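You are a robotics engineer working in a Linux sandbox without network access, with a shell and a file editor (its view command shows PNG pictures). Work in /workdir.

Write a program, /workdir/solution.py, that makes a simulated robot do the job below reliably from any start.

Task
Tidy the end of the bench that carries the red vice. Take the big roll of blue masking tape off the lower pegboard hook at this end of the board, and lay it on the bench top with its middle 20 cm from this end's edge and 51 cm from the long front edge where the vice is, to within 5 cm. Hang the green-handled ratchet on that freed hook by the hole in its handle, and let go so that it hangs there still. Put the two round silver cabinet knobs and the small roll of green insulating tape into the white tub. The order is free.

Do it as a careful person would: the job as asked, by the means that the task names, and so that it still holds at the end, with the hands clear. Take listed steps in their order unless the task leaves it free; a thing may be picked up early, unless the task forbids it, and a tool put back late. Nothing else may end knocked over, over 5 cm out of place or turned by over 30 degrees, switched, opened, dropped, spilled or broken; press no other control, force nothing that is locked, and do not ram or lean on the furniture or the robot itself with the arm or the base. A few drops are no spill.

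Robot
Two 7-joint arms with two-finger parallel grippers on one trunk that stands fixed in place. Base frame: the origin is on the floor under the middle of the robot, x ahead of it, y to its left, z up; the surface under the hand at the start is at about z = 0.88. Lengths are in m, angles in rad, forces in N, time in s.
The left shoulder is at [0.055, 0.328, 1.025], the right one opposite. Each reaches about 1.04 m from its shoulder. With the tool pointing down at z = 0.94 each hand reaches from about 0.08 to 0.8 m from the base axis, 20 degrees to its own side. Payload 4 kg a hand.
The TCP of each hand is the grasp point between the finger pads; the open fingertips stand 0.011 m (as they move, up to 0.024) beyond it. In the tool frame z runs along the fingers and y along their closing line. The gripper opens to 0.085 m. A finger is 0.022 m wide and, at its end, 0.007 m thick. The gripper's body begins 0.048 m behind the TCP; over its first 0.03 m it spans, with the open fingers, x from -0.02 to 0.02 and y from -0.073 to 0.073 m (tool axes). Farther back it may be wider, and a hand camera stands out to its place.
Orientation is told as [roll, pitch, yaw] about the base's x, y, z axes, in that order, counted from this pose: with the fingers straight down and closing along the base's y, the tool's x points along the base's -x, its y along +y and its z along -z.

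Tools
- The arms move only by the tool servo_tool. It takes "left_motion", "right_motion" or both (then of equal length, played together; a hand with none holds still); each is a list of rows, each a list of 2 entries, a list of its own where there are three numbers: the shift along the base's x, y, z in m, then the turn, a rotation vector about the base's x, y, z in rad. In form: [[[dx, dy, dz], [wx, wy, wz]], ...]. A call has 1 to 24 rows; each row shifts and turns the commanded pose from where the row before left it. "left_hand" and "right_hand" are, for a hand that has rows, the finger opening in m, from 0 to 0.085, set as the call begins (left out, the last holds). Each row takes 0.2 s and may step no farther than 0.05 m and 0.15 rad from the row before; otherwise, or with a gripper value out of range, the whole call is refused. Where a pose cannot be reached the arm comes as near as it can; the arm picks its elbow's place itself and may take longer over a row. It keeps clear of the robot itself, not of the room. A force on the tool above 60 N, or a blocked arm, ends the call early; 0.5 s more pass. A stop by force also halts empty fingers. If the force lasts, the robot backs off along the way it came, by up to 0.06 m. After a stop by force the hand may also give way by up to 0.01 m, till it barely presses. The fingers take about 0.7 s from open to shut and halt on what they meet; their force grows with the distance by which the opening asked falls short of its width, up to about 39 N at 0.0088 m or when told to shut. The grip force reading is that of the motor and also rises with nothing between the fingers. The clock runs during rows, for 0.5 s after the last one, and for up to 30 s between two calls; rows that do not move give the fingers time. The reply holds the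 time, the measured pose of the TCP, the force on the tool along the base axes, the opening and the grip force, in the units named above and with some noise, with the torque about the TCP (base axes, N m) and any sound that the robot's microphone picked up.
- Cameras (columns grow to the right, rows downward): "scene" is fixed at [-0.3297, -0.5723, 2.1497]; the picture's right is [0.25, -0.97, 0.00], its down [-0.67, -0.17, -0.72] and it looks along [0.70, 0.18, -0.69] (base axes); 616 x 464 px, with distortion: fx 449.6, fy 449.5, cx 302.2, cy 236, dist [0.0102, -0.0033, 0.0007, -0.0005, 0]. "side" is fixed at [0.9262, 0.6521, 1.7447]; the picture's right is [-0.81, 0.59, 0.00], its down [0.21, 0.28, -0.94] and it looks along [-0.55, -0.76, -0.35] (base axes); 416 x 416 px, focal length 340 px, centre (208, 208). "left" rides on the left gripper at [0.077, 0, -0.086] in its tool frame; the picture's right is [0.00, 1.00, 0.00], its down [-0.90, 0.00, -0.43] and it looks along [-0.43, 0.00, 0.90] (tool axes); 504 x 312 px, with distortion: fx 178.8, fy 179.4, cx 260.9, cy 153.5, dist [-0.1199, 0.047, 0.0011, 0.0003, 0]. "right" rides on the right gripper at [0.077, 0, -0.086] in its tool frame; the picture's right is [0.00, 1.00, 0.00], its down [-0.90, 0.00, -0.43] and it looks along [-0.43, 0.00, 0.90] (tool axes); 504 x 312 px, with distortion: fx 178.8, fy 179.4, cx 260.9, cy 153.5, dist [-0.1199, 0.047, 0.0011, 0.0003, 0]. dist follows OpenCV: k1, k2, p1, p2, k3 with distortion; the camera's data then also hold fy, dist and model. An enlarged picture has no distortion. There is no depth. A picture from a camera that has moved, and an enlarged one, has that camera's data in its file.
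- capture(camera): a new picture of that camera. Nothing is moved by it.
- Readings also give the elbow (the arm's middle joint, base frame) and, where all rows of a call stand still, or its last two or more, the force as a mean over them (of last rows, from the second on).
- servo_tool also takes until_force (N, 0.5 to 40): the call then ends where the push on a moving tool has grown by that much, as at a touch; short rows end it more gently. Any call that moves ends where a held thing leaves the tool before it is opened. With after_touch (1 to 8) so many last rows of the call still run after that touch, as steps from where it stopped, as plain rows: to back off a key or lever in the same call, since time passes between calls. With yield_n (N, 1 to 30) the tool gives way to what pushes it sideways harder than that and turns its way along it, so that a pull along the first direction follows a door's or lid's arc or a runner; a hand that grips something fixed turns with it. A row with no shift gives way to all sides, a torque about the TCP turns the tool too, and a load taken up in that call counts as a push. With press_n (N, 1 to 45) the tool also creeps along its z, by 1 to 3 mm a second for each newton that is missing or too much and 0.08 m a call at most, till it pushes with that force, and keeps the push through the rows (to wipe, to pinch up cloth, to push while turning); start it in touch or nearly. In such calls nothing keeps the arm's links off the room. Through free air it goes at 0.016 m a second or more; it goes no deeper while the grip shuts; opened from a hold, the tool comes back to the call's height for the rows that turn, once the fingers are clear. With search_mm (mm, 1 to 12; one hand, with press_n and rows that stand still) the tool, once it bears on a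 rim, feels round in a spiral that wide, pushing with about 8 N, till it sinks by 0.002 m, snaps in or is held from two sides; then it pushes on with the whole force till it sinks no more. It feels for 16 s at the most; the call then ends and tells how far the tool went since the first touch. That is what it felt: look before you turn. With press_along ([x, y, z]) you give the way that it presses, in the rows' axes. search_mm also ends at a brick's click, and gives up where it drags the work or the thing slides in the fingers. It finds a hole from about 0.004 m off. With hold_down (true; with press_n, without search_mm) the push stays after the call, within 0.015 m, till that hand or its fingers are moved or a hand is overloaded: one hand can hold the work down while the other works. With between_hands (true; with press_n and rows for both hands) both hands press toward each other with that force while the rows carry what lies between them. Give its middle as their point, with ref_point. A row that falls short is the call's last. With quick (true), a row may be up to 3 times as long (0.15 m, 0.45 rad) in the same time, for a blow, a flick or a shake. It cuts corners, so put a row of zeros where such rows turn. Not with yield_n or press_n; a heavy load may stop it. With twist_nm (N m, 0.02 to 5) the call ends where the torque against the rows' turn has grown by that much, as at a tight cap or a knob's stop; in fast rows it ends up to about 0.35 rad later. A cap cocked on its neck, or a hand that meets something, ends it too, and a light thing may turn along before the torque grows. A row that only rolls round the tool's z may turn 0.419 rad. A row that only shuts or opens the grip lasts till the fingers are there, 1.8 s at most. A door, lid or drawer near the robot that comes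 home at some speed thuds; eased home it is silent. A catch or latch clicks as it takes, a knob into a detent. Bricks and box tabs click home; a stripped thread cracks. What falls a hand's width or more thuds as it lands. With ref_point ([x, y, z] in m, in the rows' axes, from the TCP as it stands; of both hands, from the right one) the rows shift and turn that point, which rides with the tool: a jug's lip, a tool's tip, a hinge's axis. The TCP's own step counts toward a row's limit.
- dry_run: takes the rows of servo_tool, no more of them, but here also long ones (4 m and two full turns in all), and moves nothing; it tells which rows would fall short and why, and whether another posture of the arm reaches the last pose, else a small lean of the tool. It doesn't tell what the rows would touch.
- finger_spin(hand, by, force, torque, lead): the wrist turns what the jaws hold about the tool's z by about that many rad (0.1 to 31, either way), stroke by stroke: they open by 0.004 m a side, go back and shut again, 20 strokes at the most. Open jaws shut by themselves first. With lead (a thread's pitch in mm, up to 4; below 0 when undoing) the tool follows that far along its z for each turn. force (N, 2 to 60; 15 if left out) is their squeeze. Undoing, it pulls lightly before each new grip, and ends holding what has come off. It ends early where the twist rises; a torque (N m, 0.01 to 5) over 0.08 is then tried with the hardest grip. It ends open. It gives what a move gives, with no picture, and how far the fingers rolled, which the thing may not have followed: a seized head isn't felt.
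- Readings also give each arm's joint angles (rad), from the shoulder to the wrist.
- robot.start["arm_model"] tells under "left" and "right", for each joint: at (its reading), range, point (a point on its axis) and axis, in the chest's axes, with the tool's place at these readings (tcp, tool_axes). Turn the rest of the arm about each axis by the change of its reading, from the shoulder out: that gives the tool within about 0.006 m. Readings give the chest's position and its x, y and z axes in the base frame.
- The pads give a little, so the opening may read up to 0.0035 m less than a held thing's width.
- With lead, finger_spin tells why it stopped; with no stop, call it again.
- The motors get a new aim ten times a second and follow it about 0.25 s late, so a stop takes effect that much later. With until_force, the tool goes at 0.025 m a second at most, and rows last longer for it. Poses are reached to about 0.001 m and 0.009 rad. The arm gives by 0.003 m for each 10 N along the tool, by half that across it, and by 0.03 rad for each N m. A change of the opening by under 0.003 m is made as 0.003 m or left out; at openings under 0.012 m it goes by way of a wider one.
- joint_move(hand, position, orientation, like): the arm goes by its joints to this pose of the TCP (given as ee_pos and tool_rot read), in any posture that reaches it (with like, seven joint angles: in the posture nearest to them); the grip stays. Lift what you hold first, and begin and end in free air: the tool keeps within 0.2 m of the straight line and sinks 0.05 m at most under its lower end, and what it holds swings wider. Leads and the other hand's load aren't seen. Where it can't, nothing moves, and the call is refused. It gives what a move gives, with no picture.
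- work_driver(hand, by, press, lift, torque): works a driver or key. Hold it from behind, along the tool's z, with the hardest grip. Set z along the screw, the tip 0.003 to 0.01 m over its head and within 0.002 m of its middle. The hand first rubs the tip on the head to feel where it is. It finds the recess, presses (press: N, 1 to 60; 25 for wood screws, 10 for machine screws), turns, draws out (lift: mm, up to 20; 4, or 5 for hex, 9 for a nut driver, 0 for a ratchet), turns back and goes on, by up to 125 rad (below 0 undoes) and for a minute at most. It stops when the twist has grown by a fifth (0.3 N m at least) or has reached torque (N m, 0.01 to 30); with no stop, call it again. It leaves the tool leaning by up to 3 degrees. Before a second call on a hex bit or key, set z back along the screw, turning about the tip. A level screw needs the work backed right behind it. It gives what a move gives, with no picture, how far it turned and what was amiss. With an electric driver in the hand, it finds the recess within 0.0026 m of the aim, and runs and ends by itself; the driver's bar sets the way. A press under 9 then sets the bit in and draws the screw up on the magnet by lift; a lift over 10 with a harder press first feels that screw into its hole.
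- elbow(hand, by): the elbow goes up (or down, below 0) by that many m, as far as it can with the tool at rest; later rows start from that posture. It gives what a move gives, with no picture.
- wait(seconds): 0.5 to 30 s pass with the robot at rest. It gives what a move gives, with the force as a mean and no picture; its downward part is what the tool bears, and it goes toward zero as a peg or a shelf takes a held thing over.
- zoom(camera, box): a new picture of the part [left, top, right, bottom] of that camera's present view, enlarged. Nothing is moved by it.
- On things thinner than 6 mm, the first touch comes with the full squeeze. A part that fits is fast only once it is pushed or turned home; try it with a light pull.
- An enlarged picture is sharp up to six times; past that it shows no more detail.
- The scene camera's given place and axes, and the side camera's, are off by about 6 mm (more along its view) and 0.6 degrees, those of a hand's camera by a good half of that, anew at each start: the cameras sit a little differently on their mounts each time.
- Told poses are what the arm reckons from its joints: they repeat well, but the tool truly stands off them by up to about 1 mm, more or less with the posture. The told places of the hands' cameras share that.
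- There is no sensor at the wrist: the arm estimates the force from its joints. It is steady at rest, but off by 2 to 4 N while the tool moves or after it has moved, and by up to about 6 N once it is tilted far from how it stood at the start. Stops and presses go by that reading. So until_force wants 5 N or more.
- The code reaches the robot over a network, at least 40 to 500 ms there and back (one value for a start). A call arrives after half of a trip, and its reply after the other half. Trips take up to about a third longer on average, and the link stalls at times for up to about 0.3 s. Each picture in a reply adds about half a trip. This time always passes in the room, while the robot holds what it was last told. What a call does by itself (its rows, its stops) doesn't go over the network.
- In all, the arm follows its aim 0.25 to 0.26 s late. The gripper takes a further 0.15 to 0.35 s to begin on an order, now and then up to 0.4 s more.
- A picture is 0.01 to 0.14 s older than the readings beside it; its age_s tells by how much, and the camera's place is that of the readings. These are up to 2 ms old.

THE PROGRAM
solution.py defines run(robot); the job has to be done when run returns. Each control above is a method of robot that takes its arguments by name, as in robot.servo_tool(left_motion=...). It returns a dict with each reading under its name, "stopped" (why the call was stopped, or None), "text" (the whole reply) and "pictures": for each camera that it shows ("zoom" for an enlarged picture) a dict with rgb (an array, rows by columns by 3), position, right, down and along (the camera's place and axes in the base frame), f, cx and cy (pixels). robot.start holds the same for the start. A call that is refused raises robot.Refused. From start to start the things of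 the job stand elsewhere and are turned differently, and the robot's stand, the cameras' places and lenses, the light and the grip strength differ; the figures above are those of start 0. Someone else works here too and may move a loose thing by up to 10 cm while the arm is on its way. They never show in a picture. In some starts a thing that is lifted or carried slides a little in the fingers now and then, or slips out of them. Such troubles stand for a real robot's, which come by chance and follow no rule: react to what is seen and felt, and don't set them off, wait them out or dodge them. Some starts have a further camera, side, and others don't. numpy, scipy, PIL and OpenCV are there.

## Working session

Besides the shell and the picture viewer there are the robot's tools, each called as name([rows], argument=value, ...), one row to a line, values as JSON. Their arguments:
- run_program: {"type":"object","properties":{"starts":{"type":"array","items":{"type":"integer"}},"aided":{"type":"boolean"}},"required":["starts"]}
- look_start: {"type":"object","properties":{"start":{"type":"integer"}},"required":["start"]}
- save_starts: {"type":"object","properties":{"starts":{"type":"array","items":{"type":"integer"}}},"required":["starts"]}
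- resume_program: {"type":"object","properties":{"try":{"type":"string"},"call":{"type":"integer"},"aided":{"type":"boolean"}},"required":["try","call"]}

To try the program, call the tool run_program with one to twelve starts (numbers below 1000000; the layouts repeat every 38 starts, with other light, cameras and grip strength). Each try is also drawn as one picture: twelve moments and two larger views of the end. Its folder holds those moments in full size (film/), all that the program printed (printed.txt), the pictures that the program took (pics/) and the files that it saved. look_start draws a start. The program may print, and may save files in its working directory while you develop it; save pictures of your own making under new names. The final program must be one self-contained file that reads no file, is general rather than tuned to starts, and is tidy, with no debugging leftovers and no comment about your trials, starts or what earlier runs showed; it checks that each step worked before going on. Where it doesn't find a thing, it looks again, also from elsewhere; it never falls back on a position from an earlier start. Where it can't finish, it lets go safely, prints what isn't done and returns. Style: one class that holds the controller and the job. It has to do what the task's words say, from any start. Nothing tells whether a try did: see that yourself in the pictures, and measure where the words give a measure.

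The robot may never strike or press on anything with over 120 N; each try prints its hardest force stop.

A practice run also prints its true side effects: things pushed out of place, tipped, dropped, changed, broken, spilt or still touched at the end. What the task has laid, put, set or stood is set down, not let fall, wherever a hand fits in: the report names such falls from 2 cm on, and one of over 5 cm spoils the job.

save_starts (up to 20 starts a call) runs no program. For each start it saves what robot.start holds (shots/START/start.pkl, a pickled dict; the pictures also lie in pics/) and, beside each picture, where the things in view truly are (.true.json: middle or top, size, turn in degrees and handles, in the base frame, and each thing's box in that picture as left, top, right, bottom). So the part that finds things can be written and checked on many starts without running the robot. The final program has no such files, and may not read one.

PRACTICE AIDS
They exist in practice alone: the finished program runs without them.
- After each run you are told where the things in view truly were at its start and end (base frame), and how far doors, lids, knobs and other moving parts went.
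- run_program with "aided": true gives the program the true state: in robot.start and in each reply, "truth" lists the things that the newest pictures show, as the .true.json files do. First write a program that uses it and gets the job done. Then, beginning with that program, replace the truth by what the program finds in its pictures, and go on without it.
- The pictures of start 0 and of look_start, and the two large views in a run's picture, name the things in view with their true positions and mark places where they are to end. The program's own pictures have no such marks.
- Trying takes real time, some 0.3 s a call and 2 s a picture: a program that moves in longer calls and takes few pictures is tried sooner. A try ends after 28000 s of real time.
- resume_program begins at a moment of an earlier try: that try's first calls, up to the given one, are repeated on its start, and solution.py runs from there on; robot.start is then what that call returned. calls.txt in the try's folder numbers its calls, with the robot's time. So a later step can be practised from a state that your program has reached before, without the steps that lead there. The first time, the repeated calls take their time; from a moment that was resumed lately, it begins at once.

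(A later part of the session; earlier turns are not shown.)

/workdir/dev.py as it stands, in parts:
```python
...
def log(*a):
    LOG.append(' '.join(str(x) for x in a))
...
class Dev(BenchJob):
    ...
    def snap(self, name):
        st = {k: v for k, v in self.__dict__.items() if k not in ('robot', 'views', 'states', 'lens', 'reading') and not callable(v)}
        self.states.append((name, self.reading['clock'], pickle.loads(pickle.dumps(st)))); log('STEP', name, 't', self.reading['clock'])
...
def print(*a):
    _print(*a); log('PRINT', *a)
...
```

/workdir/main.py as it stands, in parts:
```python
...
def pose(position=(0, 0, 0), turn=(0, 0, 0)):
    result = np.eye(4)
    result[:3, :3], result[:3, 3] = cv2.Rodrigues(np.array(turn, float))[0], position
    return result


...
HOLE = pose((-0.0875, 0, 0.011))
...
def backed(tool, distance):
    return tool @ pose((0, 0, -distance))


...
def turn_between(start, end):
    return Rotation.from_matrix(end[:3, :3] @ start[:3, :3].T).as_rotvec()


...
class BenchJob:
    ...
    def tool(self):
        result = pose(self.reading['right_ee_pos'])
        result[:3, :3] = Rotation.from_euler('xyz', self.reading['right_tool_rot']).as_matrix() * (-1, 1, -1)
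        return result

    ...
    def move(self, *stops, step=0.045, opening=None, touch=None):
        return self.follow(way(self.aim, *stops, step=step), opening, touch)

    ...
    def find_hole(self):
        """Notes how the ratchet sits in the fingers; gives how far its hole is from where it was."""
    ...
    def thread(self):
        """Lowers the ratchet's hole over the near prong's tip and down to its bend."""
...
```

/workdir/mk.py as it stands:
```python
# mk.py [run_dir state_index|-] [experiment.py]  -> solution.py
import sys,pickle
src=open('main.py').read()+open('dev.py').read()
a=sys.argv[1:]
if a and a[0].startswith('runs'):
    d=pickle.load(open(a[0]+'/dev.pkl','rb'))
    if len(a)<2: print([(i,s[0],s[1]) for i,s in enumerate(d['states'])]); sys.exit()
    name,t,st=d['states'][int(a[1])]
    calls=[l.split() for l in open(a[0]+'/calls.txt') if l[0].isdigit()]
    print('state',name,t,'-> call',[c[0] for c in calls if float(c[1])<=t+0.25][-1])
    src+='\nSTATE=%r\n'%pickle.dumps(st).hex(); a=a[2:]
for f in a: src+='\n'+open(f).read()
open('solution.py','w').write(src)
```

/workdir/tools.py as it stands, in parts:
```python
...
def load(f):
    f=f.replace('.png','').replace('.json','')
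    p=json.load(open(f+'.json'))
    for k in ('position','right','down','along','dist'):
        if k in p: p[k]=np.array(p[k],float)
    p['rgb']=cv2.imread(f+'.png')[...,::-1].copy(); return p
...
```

```bash
cd /workdir
python3 mk.py runs/057_start211
cat > e50.py <<'EOF'
def kit(j):
    top=j.tip[:3,3]; corner=(j.tip@pose((0,-0.0195,0)))[:3,3]; hold=j.held[1].copy()
    def raw(poses):
        for k in range(0,len(poses),24):
            part=[j.aim]+poses[k:k+24]
            rows = [[(b - a)[:3, 3].tolist(), turn_between(a, b).tolist()] for a, b in zip(part, part[1:])]
            t=j.reading['clock']; j.reading=j.robot.servo_tool(right_motion=rows); j.aim=part[-1]
            if j.reading['stopped'] or j.reading['clock']-t<0.2*len(rows): print('ST',j.reading['stopped'],j.reading['clock']-t); j.aim=j.tool()
    def at(slope,swing,ahead=0.0,out=0.0):
        s=np.radians(slope); ax=np.array([0,np.cos(s),np.sin(s)]); x=np.array([0,np.sin(s),-np.cos(s)])
        C=corner+(out-0.002)*x+ax*((slope-35)*0.00038-ahead)
        F=np.eye(4); F[:3,0]=x; F[:3,2]=ax; F[:3,1]=np.cross(ax,x); F[:3,3]=C
        return F@pose(turn=(0,0,np.radians(swing)))@inv(HOLE)@hold
    j.reading=j.robot.wait(seconds=0.5)
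    def rep(tag,F0):
        j.reading=j.robot.wait(seconds=0.5); r=j.reading
        try: j.find_hole()
        except RuntimeError: print('nohole')
        R=j.tool()@inv(j.held[1]); h=(R@HOLE)[:3,3]; F=np.array(r['right_contact_force'])-F0
        sl=np.degrees(np.arctan2(R[2,2],R[1,2]))
        print(tag,'v',len(j.views)-1,'F',(F@R[:3,:3]).round(1),'h',((h-top)*1000).round(1),'slope %.1f'%sl,'side %.1f'%np.degrees(R[0,2]),'sw %.1f'%np.degrees(np.arcsin(-R[0,0])),'w',r['right_opening'])
        return F@R[:3,2],sl
    return raw,at,rep
def EXPERIMENT(j):
    j.reading=j.robot.wait(seconds=0.5); j.aim=j.tool()
    j.thread(); j.snap('threaded')
    raw,at,rep=kit(j)
    j.move(at(48,10),step=0.01); F0=np.array(j.robot.wait(seconds=0.5)['right_contact_force']); print(F0); f,s=rep('free',F0)
    sl,sw=39,10
    for k in range(14):
        to=(50,-5)[k%2]
        raw([at(sl,w,0.001) for w in np.linspace(sw,to,20)]); sw=to
        f,s=rep('sl %.1f'%sl,F0)
        if s<24: break
        sl-=np.clip((12-f)*0.35,-1,3)
EOF
python3 - <<'EOF'
import pickle
d=pickle.load(open('/workdir/runs/057_start211/dev.pkl','rb'))
print([i for i,s in enumerate(d['states']) if s[0].startswith('thread')])
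EOF
```

```text
[(0, 'deliver tape', 28.8), (1, 'pick tape', 28.8), (2, 'put ', 71.1), (3, 'deliver knob', 87.4), (4, 'pick knob', 87.4), (5, 'put ', 106.2), (6, 'deliver knob', 122.0), (7, 'pick knob', 122.0), (8, 'put ', 140.6), (9, 'deliver ratchet', 156.2), (10, 'pick ratchet', 156.2), (11, 'put ', 176.1), (12, 'unhook_roll ', 195.4), (13, 'deliver roll', 216.4), (14, 'put ', 216.4), (15, 'hang_ratchet ', 229.1), (16, 'pick ratchet', 232.8), (17, 'thread ', 243.8), (18, 'end', 325.2)]
[17]
```

```bash
cd /workdir && python3 mk.py runs/057_start211 17 e50.py
```

```text
state thread  243.8 -> call 91
```

resume_program(try="057_start211", call=91)

```text
start 211: the program ran to its end; ended at 269 s after 25 calls; force stops 0; side effects: ratchet is still touched; picture: runs/058_start211/film.png
truly, at the start (base frame, m): masking tape middle [0.402, -0.794, 1.591], turned -11.0 degrees; ratchet middle [0.462, -0.505, 0.896], turned 22.0 degrees; bottom right pegboard hook top [0.402, -0.761, 1.629], turned 180.0 degrees; insulating tape middle [0.494, -0.165, 0.889], turned -46.0 degrees; weighing tub inside top [0.48, -0.358, 0.883], turned -27.0 degrees; cabinet knob middle [0.25, -0.402, 0.892], turned -26.0 degrees; cabinet knob middle [0.234, -0.581, 0.892], turned -162.0 degrees; weighing tub middle [0.48, -0.358, 0.905], turned -27.0 degrees; vice jaw middle [0.34, -0.097, 0.958], slid to 0.0 (shut 0.0, open 0.064); vice screw handle middle [0.316, -0.007, 0.93], turned to 0.0 degrees (shut 0.0, open 3840.0); bench grinder wheels middle [0.77, -0.43, 1.005], turned to 0.0 degrees (shut 0.0, open 180.0)
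truly, at the end (base frame, m): masking tape middle [0.398, -0.62, 0.892], turned -76.0 degrees; ratchet middle [0.375, -0.661, 1.584], turned 104.0 degrees; bottom right pegboard hook top [0.402, -0.761, 1.629], turned 180.0 degrees; insulating tape middle [0.453, -0.36, 0.893], turned -117.0 degrees; weighing tub inside top [0.48, -0.358, 0.883], turned -27.0 degrees; cabinet knob middle [0.503, -0.342, 0.896], turned -97.0 degrees; cabinet knob middle [0.495, -0.383, 0.896], turned -80.0 degrees; cross screwdriver middle [0.402, -0.799, 1.788], turned -124.0 degrees; vice screw handle middle [0.316, -0.007, 0.93], turned to 0.0 degrees (shut 0.0, open 3840.0); rubber mallet middle [0.733, -0.8, 1.73], turned 89.0 degrees
truly, parts that move: vice jaw slides from 0 (shut) to 64 (open) mm: 0 at the start, 0 to 0 on the way, 0 at the end; vice screw handle turns from 0 (shut) to 3840 (open) degrees: 0 at the start, 0 to 0 on the way, 0 at the end; bench grinder wheels turns from 0 (shut) to 180 (open) degrees: 0 at the start, 0 to 0 on the way, 0 at the end; bench grinder switch turns from -7 (shut) to 7 (open) degrees: -7 at the start, -7 to -7 on the way, -7 at the end
[ 5.3 -3.1 11.9]
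free v 6 F [ 0.   0.1 -0.1] h [ 0.2 -1.  -5.6] slope 45.9 side -0.7 sw 10.3 w 0.0153
Traceback (most recent call last):
  File "solution.py", line 1280, in run
    try: (EXPERIMENT or Dev.work)(job)
         ~~~~~~~~~~~~~~~~~~~~~~~~^^^^^
  File "solution.py", line 1317, in EXPERIMENT
    raw([at(sl,w,0.001) for w in np.linspace(sw,to,20)]); sw=to
    ~~~^^^^^^^^^^^^^^^^^^^^^^^^^^^^^^^^^^^^^^^^^^^^^^^^^
  File "solution.py", line 1292, in raw
    t=j.reading['clock']; j.reading=j.robot.servo_tool(right_motion=rows); j.aim=part[-1]
                                    ~~~~~~~~~~~~~~~~~~^^^^^^^^^^^^^^^^^^^
Refused: row 1 steps farther than a row can; nothing moved
```

```bash
cd /workdir && cat runs/058_start211/log.txt | cut -c1-200 | head -40; echo; for s in 201 202 203 204 205 206 207 208 209 210 211; do grep -A2 CAUGHT runs/057_start$s/log.txt | cut -c1-200 | sed 's/ q \[.*el//'; done
```

```text
STEP thread  t 245.0
  mv t=248.6 (0.4348 -0.5431 1.5596) hlb [-85.0, 85.0, -2.0] err [-0.5 -0.   0.3] w 0.0153 F [0.8, 1.4, -1.4] q [0.4, 0.2, 0.2, 0.9, 1.5, 1.7, -1.0] el 1.44  
  mv t=250.3 (0.3354 -0.5434 1.5589) hlb [-85.0, 85.0, -2.0] err [ 0.1 -0.3 -0.4] w 0.0153 F [1.5, 0.7, 0.5] q [0.5, -0.0, 0.1, 1.1, 1.6, 1.9, -1.1] el 1.44  
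  mv t=252.0 (0.3852 -0.5434 1.5687) hlb [-85.0, 85.0, -2.0] err [-0.1 -0.3 -0.6] w 0.0153 F [0.7, -0.1, -0.3] q [0.4, 0.1, 0.2, 1.0, 1.6, 1.8, -1.0] el 1.44  
TRACE prong view 2 1.69 (0.4024 -0.7251 1.6483) shift [-0.6  0.9  1.3]
TRACE cap view 3 2.57 (0.3970 -0.6643 1.6216) shift [ 0.7 -1.6  1.6]
  mv t=253.9 (0.3767 -0.5530 1.6247) hlb [-85.0, 83.0, -2.0] err [-0.3  0.1 -0.4] w 0.0153 F [1.0, 0.0, -1.5] q [0.4, 0.2, 0.2, 0.6, 1.5, 1.8, -0.7] el 1.44  
  mv t=255.1 (0.3793 -0.5943 1.6180) hlb [-86.0, 82.0, -2.0] err [-0.5 -0.8 -0.1] w 0.0153 F [1.2, 2.3, -1.4] q [0.3, 0.2, 0.2, 0.6, 1.4, 1.7, -0.8] el 1.44  
TRACE cap view 4 2.36 (0.3904 -0.7194 1.6657) shift [-0.5 -2.1 -0.3]
  mv t=256.3 (0.3792 -0.5951 1.6106) hlb [-85.0, 83.0, -2.0] err [-0.3 -0.3 -0.2] w 0.0153 F [0.7, 1.2, -0.5] q [0.3, 0.1, 0.2, 0.7, 1.5, 1.7, -0.8] el 1.44  
  mv t=257.1 (0.3813 -0.5942 1.6108) hlb [-85.0, 83.0, -2.0] err [ 1.1  0.2 -0.5] w 0.0153 F [-0.7, 0.5, -0.8] q [0.3, 0.2, 0.2, 0.7, 1.5, 1.7, -0.8] el 1.44  
  mv t=258.5 (0.3805 -0.5994 1.6011) hlb [-86.0, 83.0, -2.0] err [ 0.3 -0.3 -0.2] w 0.0153 F [0.8, 0.6, 0.1] q [0.3, 0.1, 0.2, 0.8, 1.5, 1.7, -0.9] el 1.44  
TRACE cap view 5 2.18 (0.3919 -0.7225 1.6498) shift [0.2 1.6 0. ]
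  mv t=260.3 (0.3797 -0.6044 1.5915) hlb [-86.0, 83.0, -2.0] err [-0.5 -0.5  0.1] w 0.0153 F [1.0, 1.1, 0.1] q [0.3, 0.1, 0.2, 0.8, 1.4, 1.6, -0.9] el 1.44  
  mv t=261.6 (0.3801 -0.6049 1.5908) hlb [-85.0, 83.0, -2.0] err [ 0.6 -8.9  3.6] w 0.0153 F [0.9, 1.4, -0.5] q [0.3, 0.1, 0.2, 0.8, 1.4, 1.6, -0.9] el 1.44 stopped in row 4 (right hand): the force on
CAUGHT True 0.0
  mv t=264.4 (0.3802 -0.6152 1.5722) hlb [-85.0, 92.0, -2.0] err [-0.4 11.2 21.1] w 0.0153 F [2.1, -1.6, 2.5] q [0.3, 0.0, 0.2, 1.2, 1.6, 1.5, -1.2] el 1.45 stopped in row 11 (right hand): the force o
STEP threaded t 264.4
  mv t=266.5 (0.3679 -0.6229 1.5638) hlb [-82.0, 97.0, -6.0] err [-0.2  0.6  5. ] w 0.0153 F [5.4, -2.9, 11.9] q [0.3, -0.1, 0.2, 1.4, 1.7, 1.5, -1.2] el 1.44  
PRINT [ 5.3 -3.1 11.9]
TRACE cap view 6 2.53 (0.3915 -0.7261 1.6427) shift [0.4 3.8 1.1]
PRINT free v 6 F [ 0.   0.1 -0.1] h [ 0.2 -1.  -5.6] slope 45.9 side -0.7 sw 10.3 w 0.0153
PRINT Traceback (most recent call last):
  File "solution.py", line 1280, in run
    try: (EXPERIMENT or Dev.work)(job)
         ~~~~~~~~~~~~~~~~~~~~~~~~^^^^^
  File "solution.py", line 1317, in EXPERIMENT
    raw([at(sl,w,0.001) for w in np.linspace(sw,to,20)]); sw=to
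    ~~~^^^^^^^^^^^^^^^^^^^^^^^^^^^^^^^^^^^^^^^^^^^^^^^^^
  File "solution.py", line 1292, in raw
    t=j.reading['clock']; j.reading=j.robot.servo_tool(right_motion=rows); j.aim=part[-1]
                                    ~~~~~~~~~~~~~~~~~~^^^^^^^^^^^^^^^^^^^
           ~~~~~~~~~~~~^^
Refused: row 1 steps farther than a row can; nothing moved

STEP end t 268.7

CAUGHT True 0.0
  mv t=304.8 (0.3790 -0.6284 1.5514) hlb [-85.0, 100.0, -3.0] err [-0.8 -1.3  0.9] w 0.0152 F [-0.4, -2.9, 1.6] 1.44  
  mv t=306.4 (0.3791 -0.6285 1.5513) hlb [-85.0, 100.0, -2.0] err [-0.7 -1.4  0.8] w 0.0356 F [-1.8, 0.6, 1.3] 1.44  
CAUGHT True 1.0
  mv t=282.9 (0.3419 -0.6779 1.5508) hlb [-89.0, 100.0, -1.0] err [-0.  -0.6  0.9] w 0.0152 F [2.1, -1.8, 0.1] 1.44  
  mv t=284.4 (0.3416 -0.6768 1.5499) hlb [-89.0, 100.0, -0.0] err [-0.3  0.5  0. ] w 0.036 F [1.9, -0.8, -0.9] 1.44  
CAUGHT True 0.0
  mv t=339.5 (0.3783 -0.6312 1.5522) hlb [-85.0, 99.0, -2.0] err [-0.4 -1.4  1. ] w 0.0155 F [5.6, 1.2, -0.5] 1.44  
  mv t=341.4 (0.3783 -0.6315 1.5520) hlb [-85.0, 99.0, -2.0] err [-0.4 -1.7  0.8] w 0.0356 F [4.6, 3.0, -2.5] 1.44  
CAUGHT True 0.0
  mv t=333.3 (0.3791 -0.6278 1.5519) hlb [-85.0, 98.0, -2.0] err [ 0.  -0.4  2.1] w 0.0152 F [-2.2, -1.5, -1.9] 1.45 stopped in row 18 (right hand): the forc
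  mv t=334.6 (0.3796 -0.6269 1.5511) hlb [-85.0, 98.0, -2.0] err [ 0.5  0.9 -0.8] w 0.0363 F [-2.7, -1.1, 2.2] 1.45  
CAUGHT True 0.3
  mv t=299.3 (0.4770 -0.6908 1.5635) hlb [-62.0, 95.0, -11.0] err [-1.2  4.4  7.3] w 0.0151 F [-0.1, 0.7, -1.4] 1.45 stopped in row 16 (right hand): the for
  mv t=300.7 (0.4776 -0.6903 1.5641) hlb [-62.0, 96.0, -12.0] err [0.6 0.5 0.6] w 0.036 F [-0.5, 0.9, -0.3] 1.45  
CAUGHT True 1.9
  mv t=342.0 (0.3805 -0.6801 1.5511) hlb [-86.0, 99.0, -1.0] err [-0.2 -0.8  1.6] w 0.0156 F [5.2, -2.1, 1.8] 1.44  
  mv t=343.6 (0.3805 -0.6804 1.5508) hlb [-86.0, 99.0, -1.0] err [-0.2 -1.1  1.3] w 0.036 F [4.2, 0.4, 0.6] 1.44  
CAUGHT True 1.9
  mv t=416.2 (0.3409 -0.6743 1.5557) hlb [-90.0, 98.0, 0.0] err [0.4 3.5 6.4] w 0.0152 F [-0.4, -0.4, 1.9] 1.45 stopped in row 16 (right hand): the force on 
  mv t=417.4 (0.3416 -0.6736 1.5556) hlb [-90.0, 98.0, 0.0] err [ 0.7  0.7 -0.1] w 0.036 F [-0.6, 2.1, 3.1] 1.44  
CAUGHT True 0.5
  mv t=360.8 (0.3813 -0.6299 1.5511) hlb [-86.0, 99.0, -2.0] err [-0.7 -1.6  0.5] w 0.0156 F [1.9, -5.7, 0.2] 1.45  
  mv t=362.4 (0.3812 -0.6299 1.5511) hlb [-86.0, 99.0, -2.0] err [-0.8 -1.6  0.5] w 0.0356 F [1.6, -4.4, -1.4] 1.45  
CAUGHT True 0.6
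  mv t=276.2 (0.3797 -0.6287 1.5507) hlb [-85.0, 99.0, -2.0] err [-0.3 -0.7  0.6] w 0.0152 F [1.4, -4.9, 0.7] 1.45  
  mv t=278.0 (0.3796 -0.6286 1.5509) hlb [-85.0, 99.0, -2.0] err [-0.4 -0.6  0.8] w 0.036 F [0.6, -1.5, 0.0] 1.45  
CAUGHT True 0.1
  mv t=353.7 (0.3795 -0.6794 1.5519) hlb [-86.0, 99.0, -2.0] err [ 0.5 -0.6  0.8] w 0.0156 F [3.0, -0.9, -2.5] 1.45  
  mv t=354.9 (0.3792 -0.6784 1.5511) hlb [-86.0, 99.0, -2.0] err [ 0.2  0.4 -0. ] w 0.0357 F [2.9, 0.4, -2.0] 1.45  
CAUGHT True 0.0
  mv t=264.9 (0.3785 -0.6300 1.5513) hlb [-85.0, 100.0, -2.0] err [-0.9 -1.2  1.5] w 0.0153 F [2.7, 0.0, 3.9] 1.44  
  mv t=266.3 (0.3796 -0.6283 1.5507) hlb [-85.0, 100.0, -2.0] err [0.2 0.5 0.9] w 0.036 F [1.9, 1.2, 1.9] 1.45  
```

```bash
cd /workdir
grep -n -E "^(10[0-9]|11[0-9]) " runs/057_start211/calls.txt | cut -c1-120
python3 - <<'EOF'
import pickle
d=pickle.load(open('/workdir/runs/057_start211/dev.pkl','rb'))
tip=d['states'][-1][2]['tip']
s=open('/workdir/e50.py').read()
kit=s[:s.index('def EXPERIMENT')]
open('/workdir/kit.py','w').write(kit)
open('/workdir/e50.py','w').write('''def EXPERIMENT(j):
    j.reading=j.robot.wait(seconds=0.5); j.aim=j.tool()
    j.tip=np.array(%r); j.find_hole(); j.find_hole()
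    raw,at,rep=kit(j)
    j.move(at(48,10),step=0.01); F0=np.array(j.robot.wait(seconds=0.5)['right_contact_force']); print(F0); f,s=rep('free',F0)
    sl,sw=39,10
    j.move(at(42,10),step=0.01)
    for k in range(14):
        to=(50,-5)[k%%2]
        raw([at(sl,w,0.001) for w in np.linspace(sw,to,20)]); sw=to
        f,s=rep('sl %%.1f'%%sl,F0)
        if s<24: break
        sl-=np.clip((12-f)*0.35,-1,3)
'''%tip.tolist())
EOF
python3 mk.py runs/057_start211 17 kit.py e50.py
```

```text
100:100 254.2 s servo_tool
101:101 254.3 s zoom
102:102 255.6 s servo_tool
103:103 256.4 s servo_tool
104:104 257.8 s servo_tool
105:105 257.8 s zoom
106:106 259.5 s servo_tool
107:107 260.9 s servo_tool
108:108 264.9 s servo_tool
109:109 266.3 s servo_tool
110:110 268.5 s servo_tool
111:111 269.9 s servo_tool
112:112 272.5 s wait
113:113 272.6 s zoom
114:114 276.1 s wait
115:115 276.2 s zoom
116:116 282.9 s servo_tool
117:117 284.0 s joint_move
118:118 289.0 s servo_tool
119:119 289.1 s zoom
state thread  243.8 -> call 91
```

resume_program(try="057_start211", call=108)

```text
start 211: the program ran to its end; ended at 292 s after 20 calls; force stops 0; side effects: ratchet is still touched; picture: runs/059_start211/film.png
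truly, at the start (base frame, m): masking tape middle [0.402, -0.794, 1.591], turned -11.0 degrees; ratchet middle [0.462, -0.505, 0.896], turned 22.0 degrees; bottom right pegboard hook top [0.402, -0.761, 1.629], turned 180.0 degrees; insulating tape middle [0.494, -0.165, 0.889], turned -46.0 degrees; weighing tub inside top [0.48, -0.358, 0.883], turned -27.0 degrees; cabinet knob middle [0.25, -0.402, 0.892], turned -26.0 degrees; cabinet knob middle [0.234, -0.581, 0.892], turned -162.0 degrees; weighing tub middle [0.48, -0.358, 0.905], turned -27.0 degrees; vice jaw middle [0.34, -0.097, 0.958], slid to 0.0 (shut 0.0, open 0.064); vice screw handle middle [0.316, -0.007, 0.93], turned to 0.0 degrees (shut 0.0, open 3840.0); bench grinder wheels middle [0.77, -0.43, 1.005], turned to 0.0 degrees (shut 0.0, open 180.0)
truly, at the end (base frame, m): masking tape middle [0.398, -0.62, 0.892], turned -76.0 degrees; ratchet middle [0.349, -0.679, 1.576], turned 129.0 degrees; bottom right pegboard hook top [0.402, -0.761, 1.629], turned 180.0 degrees; insulating tape middle [0.453, -0.36, 0.893], turned -117.0 degrees; weighing tub inside top [0.48, -0.358, 0.883], turned -27.0 degrees; cabinet knob middle [0.503, -0.342, 0.896], turned -97.0 degrees; cabinet knob middle [0.495, -0.383, 0.896], turned -80.0 degrees; cross screwdriver middle [0.402, -0.799, 1.788], turned -124.0 degrees; vice screw handle middle [0.316, -0.007, 0.93], turned to 0.0 degrees (shut 0.0, open 3840.0); rubber mallet middle [0.733, -0.8, 1.73], turned 89.0 degrees
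truly, parts that move: vice jaw slides from 0 (shut) to 64 (open) mm: 0 at the start, 0 to 0 on the way, 0 at the end; vice screw handle turns from 0 (shut) to 3840 (open) degrees: 0 at the start, 0 to 0 on the way, 0 at the end; bench grinder wheels turns from 0 (shut) to 180 (open) degrees: 0 at the start, 0 to 0 on the way, 0 at the end; bench grinder switch turns from -7 (shut) to 7 (open) degrees: -7 at the start, -7 to -7 on the way, -7 at the end
[ 4.3 -7.   5.4]
free v 2 F [-0.1 -0.1 -0.1] h [ -0.8  -7.2 -13.1] slope 48.2 side -0.2 sw 9.6 w 0.0153
sl 39.0 v 3 F [ 9.  -7.4  4.2] h [  0.6  -8.  -13.7] slope 39.6 side 0.4 sw 47.6 w 0.0156
ST stopped in row 20 (right hand): the arm was blocked; the commanded pose is now the measured one 5.5
nohole
sl 36.3 v 4 F [ 9.7 10.6  9.2] h [-58.5  -8.   -9.7] slope 37.9 side 1.7 sw -9.1 w 0.0405
ST stopped in row 20 (right hand): the arm was blocked; the commanded pose is now the measured one 5.600000000000023
nohole
sl 35.3 v 5 F [  8.  -10.2   5.2] h [ 33.2   4.3 -30.4] slope 36.7 side 0.3 sw 44.6 w 0.0351
Traceback (most recent call last):
  File "solution.py", line 1280, in run
    try: (EXPERIMENT or Dev.work)(job)
         ~~~~~~~~~~~~~~~~~~~~~~~~^^^^^
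  File "solution.py", line 1319, in EXPERIMENT
    raw([at(sl,w,0.001) for w in np.linspace(sw,to,20)]); sw=to
    ~~~^^^^^^^^^^^^^^^^^^^^^^^^^^^^^^^^^^^^^^^^^^^^^^^^^
  File "solution.py", line 1292, in raw
    t=j.reading['clock']; j.reading=j.robot.servo_tool(right_motion=rows); j.aim=part[-1]
                                    ~~~~~~~~~~~~~~~~~~^^^^^^^^^^^^^^^^^^^
Refused: row 1 steps farther than a row can; nothing moved
```

```bash
cd /workdir && cat dv.py; python3 dv.py 059_start211 2 3 4 5; cat runs/059_start211/log.txt | cut -c1-200 | head -20
```

```text
# dv.py run idx idx ... -> tmp.png of dev views
import pickle,sys,cv2
from tools import mos
d=pickle.load(open(f'runs/{sys.argv[1]}/dev.pkl','rb'))
L=[d['views'][int(i)]['rgb'][...,::-1].copy() for i in sys.argv[2:]]
for im,i in zip(L,sys.argv[2:]): cv2.putText(im,i,(3,14),0,0.5,(0,255,255),1)
cv2.imwrite('tmp.png',mos(L,min(len(L),3 if len(L)>4 else 2)))
TRACE cap view 0 2.43 (0.3914 -0.7339 1.6346) shift [ 1.7 -2.8  2. ]
TRACE cap view 1 2.48 (0.3914 -0.7344 1.6348) shift [ 0.  -0.5  0.2]
  mv t=269.1 (0.3686 -0.6247 1.5592) hlb [-83.0, 97.0, -6.0] err [ 0.3 -1.9  0.8] w 0.0153 F [4.5, -7.1, 5.6] q [0.3, -0.1, 0.2, 1.4, 1.7, 1.5, -1.2] el 1.44  
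PRINT [ 4.3 -7.   5.4]
TRACE cap view 2 2.53 (0.3905 -0.7318 1.6349) shift [-0.5  0.4 -2. ]
PRINT free v 2 F [-0.1 -0.1 -0.1] h [ -0.8  -7.2 -13.1] slope 48.2 side -0.2 sw 9.6 w 0.0153
  mv t=272.7 (0.3692 -0.6312 1.5498) hlb [-84.0, 103.0, -7.0] err [0.9 1.4 4. ] w 0.0153 F [3.3, 0.1, 11.2] q [0.2, -0.1, 0.2, 1.6, 1.8, 1.4, -1.4] el 1.44  
TRACE cap view 3 2.39 (0.3920 -0.7326 1.6344) shift [-0.8 -4.3  3.7]
PRINT sl 39.0 v 3 F [ 9.  -7.4  4.2] h [  0.6  -8.  -13.7] slope 39.6 side 0.4 sw 47.6 w 0.0156
PRINT ST stopped in row 20 (right hand): the arm was blocked; the commanded pose is now the measured one 5.5
TRACE cap view 4 1.15 (0.3303 -0.7465 1.6396) shift [ -2.6 -13.9   1.3]
PRINT nohole
PRINT sl 36.3 v 4 F [ 9.7 10.6  9.2] h [-58.5  -8.   -9.7] slope 37.9 side 1.7 sw -9.1 w 0.0405
PRINT ST stopped in row 20 (right hand): the arm was blocked; the commanded pose is now the measured one 5.600000000000023
TRACE cap view 5 0.83 (0.4218 -0.7210 1.6213) shift [-2.8 -0.7  3.7]
PRINT nohole
PRINT sl 35.3 v 5 F [  8.  -10.2   5.2] h [ 33.2   4.3 -30.4] slope 36.7 side 0.3 sw 44.6 w 0.0351
PRINT Traceback (most recent call last):
  File "solution.py", line 1280, in run
    try: (EXPERIMENT or Dev.work)(job)
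```

View /workdir/runs/059_start211/film.png

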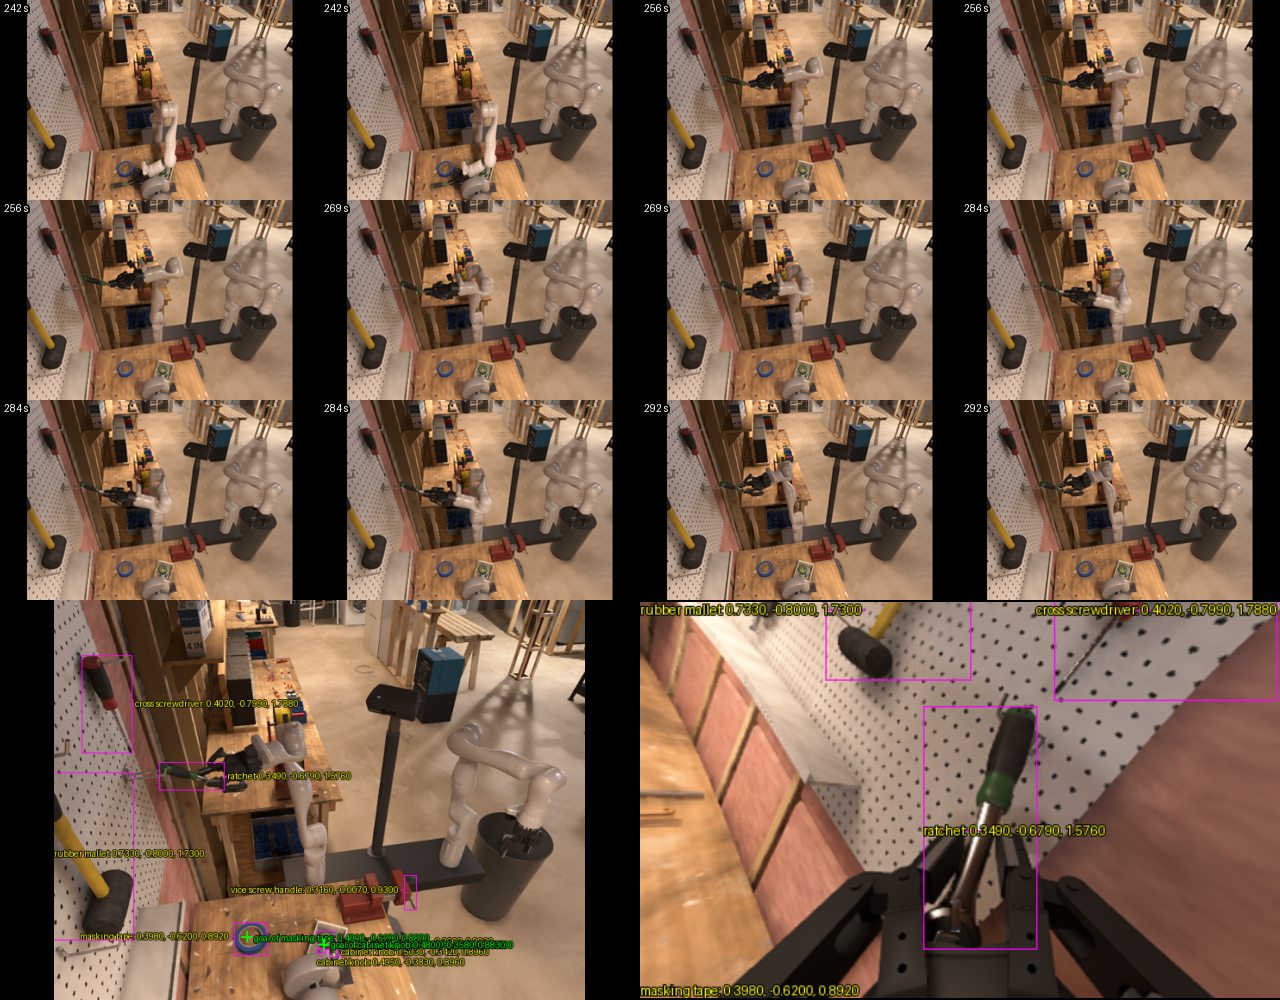

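```bash
cd /workdir
python3 - <<'EOF'
import pickle
d=pickle.load(open('/workdir/runs/057_start211/dev.pkl','rb'))
tip=d['states'][-1][2]['tip']
open('/workdir/kit.py','w').write('''
class Kit:
    def __init__(k,j,tip=None):
        k.j=j; j.reading=j.robot.wait(seconds=0.5); j.aim=j.tool()
        if j.tip is None: j.tip=np.array(%r); j.find_hole(); j.find_hole()
        k.top=j.tip[:3,3]; k.corner=(j.tip@pose((0,-0.0195,0)))[:3,3]; k.hold=j.held[1].copy(); k.F0=np.array((1,1,-0.5))
    def raw(k,poses,**o):
        j=k.j
        for i in range(0,len(poses),24):
            part=[j.aim]+poses[i:i+24]
            rows = [[(b - a)[:3, 3].tolist(), turn_between(a, b).tolist()] for a, b in zip(part, part[1:])]
            t=j.reading['clock']; j.reading=j.robot.servo_tool(right_motion=rows,**o); j.aim=part[-1]
            if j.reading['stopped'] or j.reading['clock']-t<0.2*len(rows): print('ST',j.reading['stopped'],j.reading['clock']-t); j.aim=j.tool()
    def at(k,slope,swing,out=0.0,turn=None,ahead=0.0):
        def one(swing):
            s=np.radians(slope); ax=np.array([0,np.cos(s),np.sin(s)]); x=np.array([0,np.sin(s),-np.cos(s)])
            C=k.corner-0.002*x+ax*((slope-35)*0.00038-ahead)
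            F=np.eye(4); F[:3,0]=x; F[:3,2]=ax; F[:3,1]=np.cross(ax,x); F[:3,3]=C
            return F@pose(turn=(0,0,np.radians(swing)))@pose((out,0,0))@inv(HOLE)@k.hold
        T=one(swing)
        if turn is not None:
            R=one(turn)[:3,:3]; T[:3,3]+=0.016*(T[:3,2]-R[:,2]); T[:3,:3]=R
        return T
    def now(k):
        p=backed(k.j.tool(),-0.016)[:3,3]
        return least_squares(lambda v:1000*(backed(k.at(v[0],v[1],v[2]/1000),-0.016)[:3,3]-p),(40,20,0)).x
    def rep(k,tag,look=True):
        j=k.j; r=j.reading; txt=''
        if look:
            try: j.find_hole()
            except RuntimeError: txt='nohole'
        R=j.tool()@inv(j.held[1]); h=(R@HOLE)[:3,3]; F=np.array(r['right_contact_force'])-k.F0; n=k.now()
        if look: txt+=' v%%d h%%s slope %%.1f sw %%.1f'%%(len(j.views)-1,((h-k.top)*1000).round(1),np.degrees(np.arctan2(R[2,2],R[1,2])),np.degrees(np.arctan2(-R[0,0],-R[0,1] if R[0,1]<0 else R[0,1])))
        print(tag,'now',n.round(1),'F',(F@R[:3,:3]).round(),'w',r['right_opening'],txt)
        return n
'''%tip.tolist())
EOF
cat > e50.py <<'EOF'
def EXPERIMENT(j):
    k=Kit(j); j.move(k.at(48,22.5),step=0.01); n=k.rep('free'); out=n[2]/1000
    j.move(k.at(41,22.5,out),step=0.01); n=k.rep('41')
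    for A in (7,7,7,9,9,9,9,11,11,11,11,11,13,13,13,13):
        sl=n[0]-2; out=n[2]/1000
        ph=np.sin(np.arange(1,25)*np.pi/6)
        k.raw([k.at(sl,22.5+A*p,out,22.5+0.5*A*p) for p in ph])
        k.raw([k.at(sl,22.5+A*p,out,22.5+0.5*A*p) for p in ph[:15]]); k.rep('  peak A%d'%A,False)
        k.raw([k.at(sl,22.5+A*p,out,22.5+0.5*A*p) for p in ph[15:]]); n=k.rep('sl %.1f'%sl)
        if n[0]<25 or j.reading['right_opening']>0.022: break
EOF
python3 mk.py runs/057_start211 17 kit.py e50.py
```

```text
state thread  243.8 -> call 91
```

resume_program(try="057_start211", call=108)

```text
start 211: the program ran to its end; ended at 460 s after 72 calls; force stops 0; side effects: ratchet is still touched; picture: runs/060_start211/film.png
truly, at the start (base frame, m): masking tape middle [0.402, -0.794, 1.591], turned -11.0 degrees; ratchet middle [0.462, -0.505, 0.896], turned 22.0 degrees; bottom right pegboard hook top [0.402, -0.761, 1.629], turned 180.0 degrees; insulating tape middle [0.494, -0.165, 0.889], turned -46.0 degrees; weighing tub inside top [0.48, -0.358, 0.883], turned -27.0 degrees; cabinet knob middle [0.25, -0.402, 0.892], turned -26.0 degrees; cabinet knob middle [0.234, -0.581, 0.892], turned -162.0 degrees; weighing tub middle [0.48, -0.358, 0.905], turned -27.0 degrees; vice jaw middle [0.34, -0.097, 0.958], slid to 0.0 (shut 0.0, open 0.064); vice screw handle middle [0.316, -0.007, 0.93], turned to 0.0 degrees (shut 0.0, open 3840.0); bench grinder wheels middle [0.77, -0.43, 1.005], turned to 0.0 degrees (shut 0.0, open 180.0)
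truly, at the end (base frame, m): masking tape middle [0.398, -0.62, 0.892], turned -76.0 degrees; ratchet middle [0.361, -0.676, 1.572], turned 119.0 degrees; bottom right pegboard hook top [0.402, -0.761, 1.629], turned 180.0 degrees; insulating tape middle [0.453, -0.36, 0.893], turned -117.0 degrees; weighing tub inside top [0.48, -0.358, 0.883], turned -27.0 degrees; cabinet knob middle [0.503, -0.342, 0.896], turned -97.0 degrees; cabinet knob middle [0.495, -0.383, 0.896], turned -80.0 degrees; cross screwdriver middle [0.402, -0.799, 1.788], turned -124.0 degrees; vice screw handle middle [0.316, -0.007, 0.93], turned to 0.0 degrees (shut 0.0, open 3840.0); rubber mallet middle [0.733, -0.8, 1.73], turned 89.0 degrees
truly, parts that move: vice jaw slides from 0 (shut) to 64 (open) mm: 0 at the start, 0 to 0 on the way, 0 at the end; vice screw handle turns from 0 (shut) to 3840 (open) degrees: 0 at the start, 0 to 0 on the way, 0 at the end; bench grinder wheels turns from 0 (shut) to 180 (open) degrees: 0 at the start, 0 to 0 on the way, 0 at the end
.] w 0.0153 
sl 39.1 now [40.1 21.4 -0.4] F [-2.  1.  3.] w 0.0153  v4 h[  0.   -7.6 -14.6] slope 39.8 sw 21.4
  peak A7 now [39.3 23.6  0.6] F [ -4. -12.   2.] w 0.0156 
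sl 38.1 now [39.3 21.4  0.8] F [-1.  1.  6.] w 0.0153  v5 h[  0.1  -7.8 -14.9] slope 39.0 sw 21.4
  peak A7 now [38.6 23.7  1.5] F [ -3. -12.   3.] w 0.0156 
sl 37.3 now [38.5 21.5  1.7] F [-3. -1.  5.] w 0.0153  v6 h[  0.1  -8.2 -14.7] slope 38.2 sw 21.4
  peak A9 now [37.9 24.2  2.1] F [ -4. -16.   3.] w 0.0159 
sl 36.5 now [37.9 21.   2.5] F [-3. -0.  5.] w 0.0153  v7 h[  0.2  -8.2 -14.4] slope 37.4 sw 21.0
  peak A9 now [37.4 24.5  2.3] F [ -6. -16.   4.] w 0.0156 
sl 35.9 now [37.6 20.9  2.4] F [-8. -4.  7.] w 0.0153  v8 h[  0.5  -8.8 -14.4] slope 37.2 sw 20.9
  peak A9 now [37.3 24.5  2. ] F [ -7. -16.   5.] w 0.0156 
sl 35.6 now [37.6 20.8  2. ] F [-5. -2.  7.] w 0.0156  v9 h[  0.5  -8.9 -14.2] slope 37.2 sw 20.8
  peak A9 now [37.3 24.4  1.5] F [ -5. -16.   5.] w 0.0156 
sl 35.6 now [37.5 21.   1.5] F [-6. -1.  8.] w 0.0156  v10 h[  0.5  -8.5 -14.4] slope 37.0 sw 21.1
  peak A11 now [37.2 24.6  0.8] F [ -6. -19.   4.] w 0.0165 
sl 35.5 now [37.7 20.4  0.8] F [-5. -3.  9.] w 0.0156  v11 h[  0.7  -9.  -14.2] slope 37.4 sw 20.5
  peak A11 now [37.3 24.7  0.4] F [ -5. -20.   3.] w 0.0165 
sl 35.7 now [37.5 20.6  0.6] F [-6. -4.  7.] w 0.0156  v12 h[  0.4  -8.9 -14.2] slope 37.0 sw 20.6
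  peak A11 now [37.2 24.7  0.2] F [ -4. -18.   4.] w 0.0165 
sl 35.5 now [37.5 20.5  0.3] F [-5. -3.  8.] w 0.0156  v13 h[  0.5  -8.5 -14.3] slope 36.9 sw 20.5
  peak A11 now [37.1 24.7 -0. ] F [ -4. -19.   5.] w 0.0165 
sl 35.5 now [37.5 20.5 -0. ] F [-4. -4.  8.] w 0.0156  v14 h[  0.6  -8.5 -14.3] slope 37.0 sw 20.6
  peak A11 now [37.1 24.7 -0.3] F [ -4. -19.   4.] w 0.0165 
sl 35.5 now [37.4 20.5 -0.1] F [-4. -3.  8.] w 0.0156  v15 h[  0.6  -8.5 -14.1] slope 36.8 sw 20.6
  peak A13 now [37.2 24.9 -0.8] F [ -5. -23.   4.] w 0.0168 
sl 35.4 now [37.5 20.1 -0.5] F [-6. -5.  8.] w 0.0156  v16 h[  0.6  -8.4 -14.4] slope 37.0 sw 20.2
  peak A13 now [37.1 24.6 -1.3] F [ -4. -22.   3.] w 0.0171 
sl 35.5 now [37.5 20.3 -0.9] F [-4. -5.  8.] w 0.0156  v17 h[  0.6  -8.8 -14.3] slope 37.1 sw 20.4
  peak A13 now [37.1 24.8 -1.3] F [ -2. -23.   5.] w 0.0168 
sl 35.5 now [37.5 20.2 -0.9] F [-6. -6.  8.] w 0.0156  v18 h[  0.5  -8.6 -14.3] slope 37.1 sw 20.3
  peak A13 now [37.  24.8 -1.2] F [ -4. -21.   4.] w 0.0168 
sl 35.5 now [37.6 20.1 -0.8] F [-4. -4.  8.] w 0.0156  v19 h[  0.5  -8.2 -14.3] slope 37.0 sw 20.2
```

```bash
cd /workdir
cat > t8.py <<'EOF'
import glob,re,numpy as np
for d in sorted(glob.glob('runs/05[2347]_start*')):
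    L=open(d+'/log.txt').read().split('\n'); out=[]
    idx=[i for i,l in enumerate(L) if l.startswith('STEP thread')]
    if not idx: continue
    for l in L[idx[-1]:]:
        if l.startswith('TRACE'):
            sh=np.array(re.findall(r'-?\d+\.\d*',l.split('shift')[1]),float)
            out.append(('P' if 'prong' in l else 'c')+'(%.1f %.1f %.1f)'%tuple(sh))
        if l.startswith('CAUGHT'): out.append(l[7:])
        if l.startswith('HANG'): break
    print(d[5:].replace('_start','/'),' '.join(out))
EOF
python3 t8.py
```

```text
052/11 P(0.3 0.4 0.3) c(0.8 0.7 1.3) c(-0.6 -0.3 0.2) c(0.6 -0.4 -0.2) True
052/18 P(-0.6 0.2 -0.1) c(1.1 -1.1 2.1) c(0.1 -1.0 -0.5) c(-0.0 -0.1 -0.3) True
052/24 P(-0.7 -1.2 -0.0) c(0.4 -3.6 -1.5) c(-0.7 -2.4 -1.2) c(0.4 -0.3 0.2) True
052/30 P(-0.3 1.8 0.3) c(-0.2 -2.3 2.5) c(0.1 0.3 -0.3) c(0.3 -0.3 -0.4) True
052/32 P(-1.5 0.4 0.1) c(-1.5 -0.6 1.3) c(0.6 -0.2 0.1) c(0.3 0.0 -0.3) True
052/5 P(-0.4 2.3 -0.6) c(-1.0 -4.4 -1.7) c(0.2 -2.1 0.6) c(0.4 1.9 -0.6) True
053/12 P(-0.7 -0.6 0.3) c(-0.5 -2.6 1.9) c(-0.4 -0.4 0.2) c(-0.3 0.1 -0.1) True
053/13 P(0.1 -0.1 0.2) c(0.3 -2.8 1.6) c(-0.3 1.9 0.8) c(0.7 -1.2 -0.9) True
053/14 P(0.4 1.8 0.8) c(-0.4 -2.1 -0.4) c(0.4 -0.9 0.5) c(0.1 -2.0 -0.4) True
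053/16 P(0.7 1.6 -0.7) c(2.2 0.2 0.2) c(-0.1 -1.0 -0.0) c(-0.3 1.1 0.4) True
053/19 P(-1.0 0.3 0.9) c(-0.7 -1.1 3.8) c(-0.5 0.9 -0.5) c(1.1 -0.6 -0.3) True
053/21 P(0.2 1.2 0.5) c(-0.2 -0.1 3.5) c(-0.2 -1.4 -0.1) c(0.3 0.3 -0.1) True
053/22 P(1.1 0.4 -0.8) c(0.7 -1.5 1.1) c(0.1 0.5 -0.1) c(0.6 -1.0 -0.2) True
053/23 P(-0.2 0.7 0.3) c(1.7 -2.3 1.8) c(0.6 -0.8 0.1) c(-0.6 0.4 -0.1) True
053/25 P(-0.3 0.6 -0.0) c(-1.8 -1.1 1.4) c(0.3 -1.3 0.1) c(0.4 0.8 -0.6) True
053/35 P(1.5 0.4 0.6) c(-1.2 0.3 1.0) c(0.4 -0.4 0.1) c(0.1 -0.5 -0.3) True
053/53 P(-0.2 -1.5 0.4) c(-0.4 0.5 1.5) c(0.7 -0.3 -0.7) c(0.3 -0.4 0.1) True
053/6 P(1.1 -0.4 -2.0) c(-0.5 -4.0 3.3) c(-0.7 1.2 0.5) c(0.5 -0.6 -0.5) True
054/27 P(1.9 0.3 0.7) c(0.8 -4.9 -1.1) c(1.1 -0.4 -0.7) c(-0.8 0.9 0.5) True
054/28 P(-0.2 0.9 1.0) c(-0.6 -0.4 1.4) c(0.8 -1.5 -0.3) c(-0.1 0.2 0.3) True
054/29 P(-0.5 0.2 -0.0) c(1.0 -0.6 1.3) c(0.2 1.2 0.1) c(0.3 -1.1 -0.6) True
054/31 P(0.6 1.3 -0.0) c(-0.1 -1.5 2.2) c(0.8 0.1 -0.1) c(0.0 0.4 0.2) True
054/33 P(-1.1 0.6 -0.1) c(1.3 -1.4 1.6) c(0.5 -0.5 -0.0) c(0.2 0.8 0.2) True
054/34 P(-0.5 0.7 0.1) c(0.9 -2.6 1.7) c(0.3 0.6 0.8) c(0.1 -0.6 -0.5) True
054/36 P(-0.2 0.6 0.7) c(-1.0 -0.3 1.7) c(0.5 -0.2 0.3) c(0.3 -0.3 -0.4) True
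054/37 P(-0.8 2.2 2.2) c(1.2 0.8 2.2) c(-0.4 -0.8 0.6) c(0.1 0.7 -0.4) True
054/38 P(0.2 -2.6 -0.1) c(-0.1 0.5 2.4) c(0.4 -1.3 -0.1) c(0.3 -0.1 -0.3) True
054/39 P(-1.1 0.9 0.4) c(-0.4 -2.6 2.3) c(0.2 1.2 0.3) c(0.2 -1.4 -0.5) True
054/40 P(0.0 -1.1 0.3) c(0.4 -1.8 0.7) c(0.2 1.4 -0.2) c(-0.1 -1.1 0.9) True
054/41 P(-0.7 -0.4 0.7) c(-0.9 -0.1 1.7) c(0.6 0.1 0.4) c(-0.0 -0.2 -0.6) True
057/200 P(0.8 0.9 0.6) c(-0.1 0.4 2.0) c(0.1 -0.6 0.3) c(0.4 -0.3 -0.3) True 0.0
057/201 P(-1.0 0.9 0.7) c(0.6 -1.6 2.3) c(-0.6 -1.1 -0.2) c(0.9 -0.5 -0.2) True 0.0
057/202 P(-0.6 -1.9 0.2) c(-1.1 -0.8 1.8) c(-0.2 -1.7 -1.0) c(0.4 -0.1 0.6) True 1.0
057/203 P(-1.1 0.2 0.7) c(-0.5 0.5 2.1) c(0.3 -0.1 -0.1) c(0.0 0.8 -0.3) True 0.0
057/204 P(-1.9 0.3 0.7) c(0.1 -3.1 3.0) c(-0.0 0.1 0.4) c(0.1 0.3 -0.5) True 0.0
057/205 P(-0.1 0.3 0.9) c(0.7 -0.1 0.4) c(-0.0 -0.8 0.6) c(0.7 -1.0 -0.8) True 0.3
057/206 P(-0.5 -0.8 1.5) c(2.0 -1.5 2.7) c(-0.2 -0.5 -0.3) c(0.1 -0.1 0.1) True 1.9
057/207 P(-0.4 0.1 0.2) c(0.5 -0.4 0.8) c(-0.1 -2.0 0.7) c(0.2 1.2 0.1) True 1.9
057/208 P(-0.9 0.2 0.5) c(1.9 -1.3 2.9) c(0.0 0.7 -0.1) c(-0.1 -0.7 -0.0) True 0.5
057/209 P(0.8 0.2 -0.0) c(0.2 -2.4 2.5) c(-0.1 1.0 0.2) c(0.5 -1.0 -0.3) True 0.6
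057/210 P(-0.9 0.7 0.7) c(0.8 0.1 2.3) c(-0.4 -1.5 0.5) c(-0.0 0.9 0.1) True 0.1
057/211 P(-0.5 1.4 1.0) c(0.2 -3.3 1.1) c(0.1 0.4 0.1) c(-0.1 0.7 -0.1) True 0.0
```

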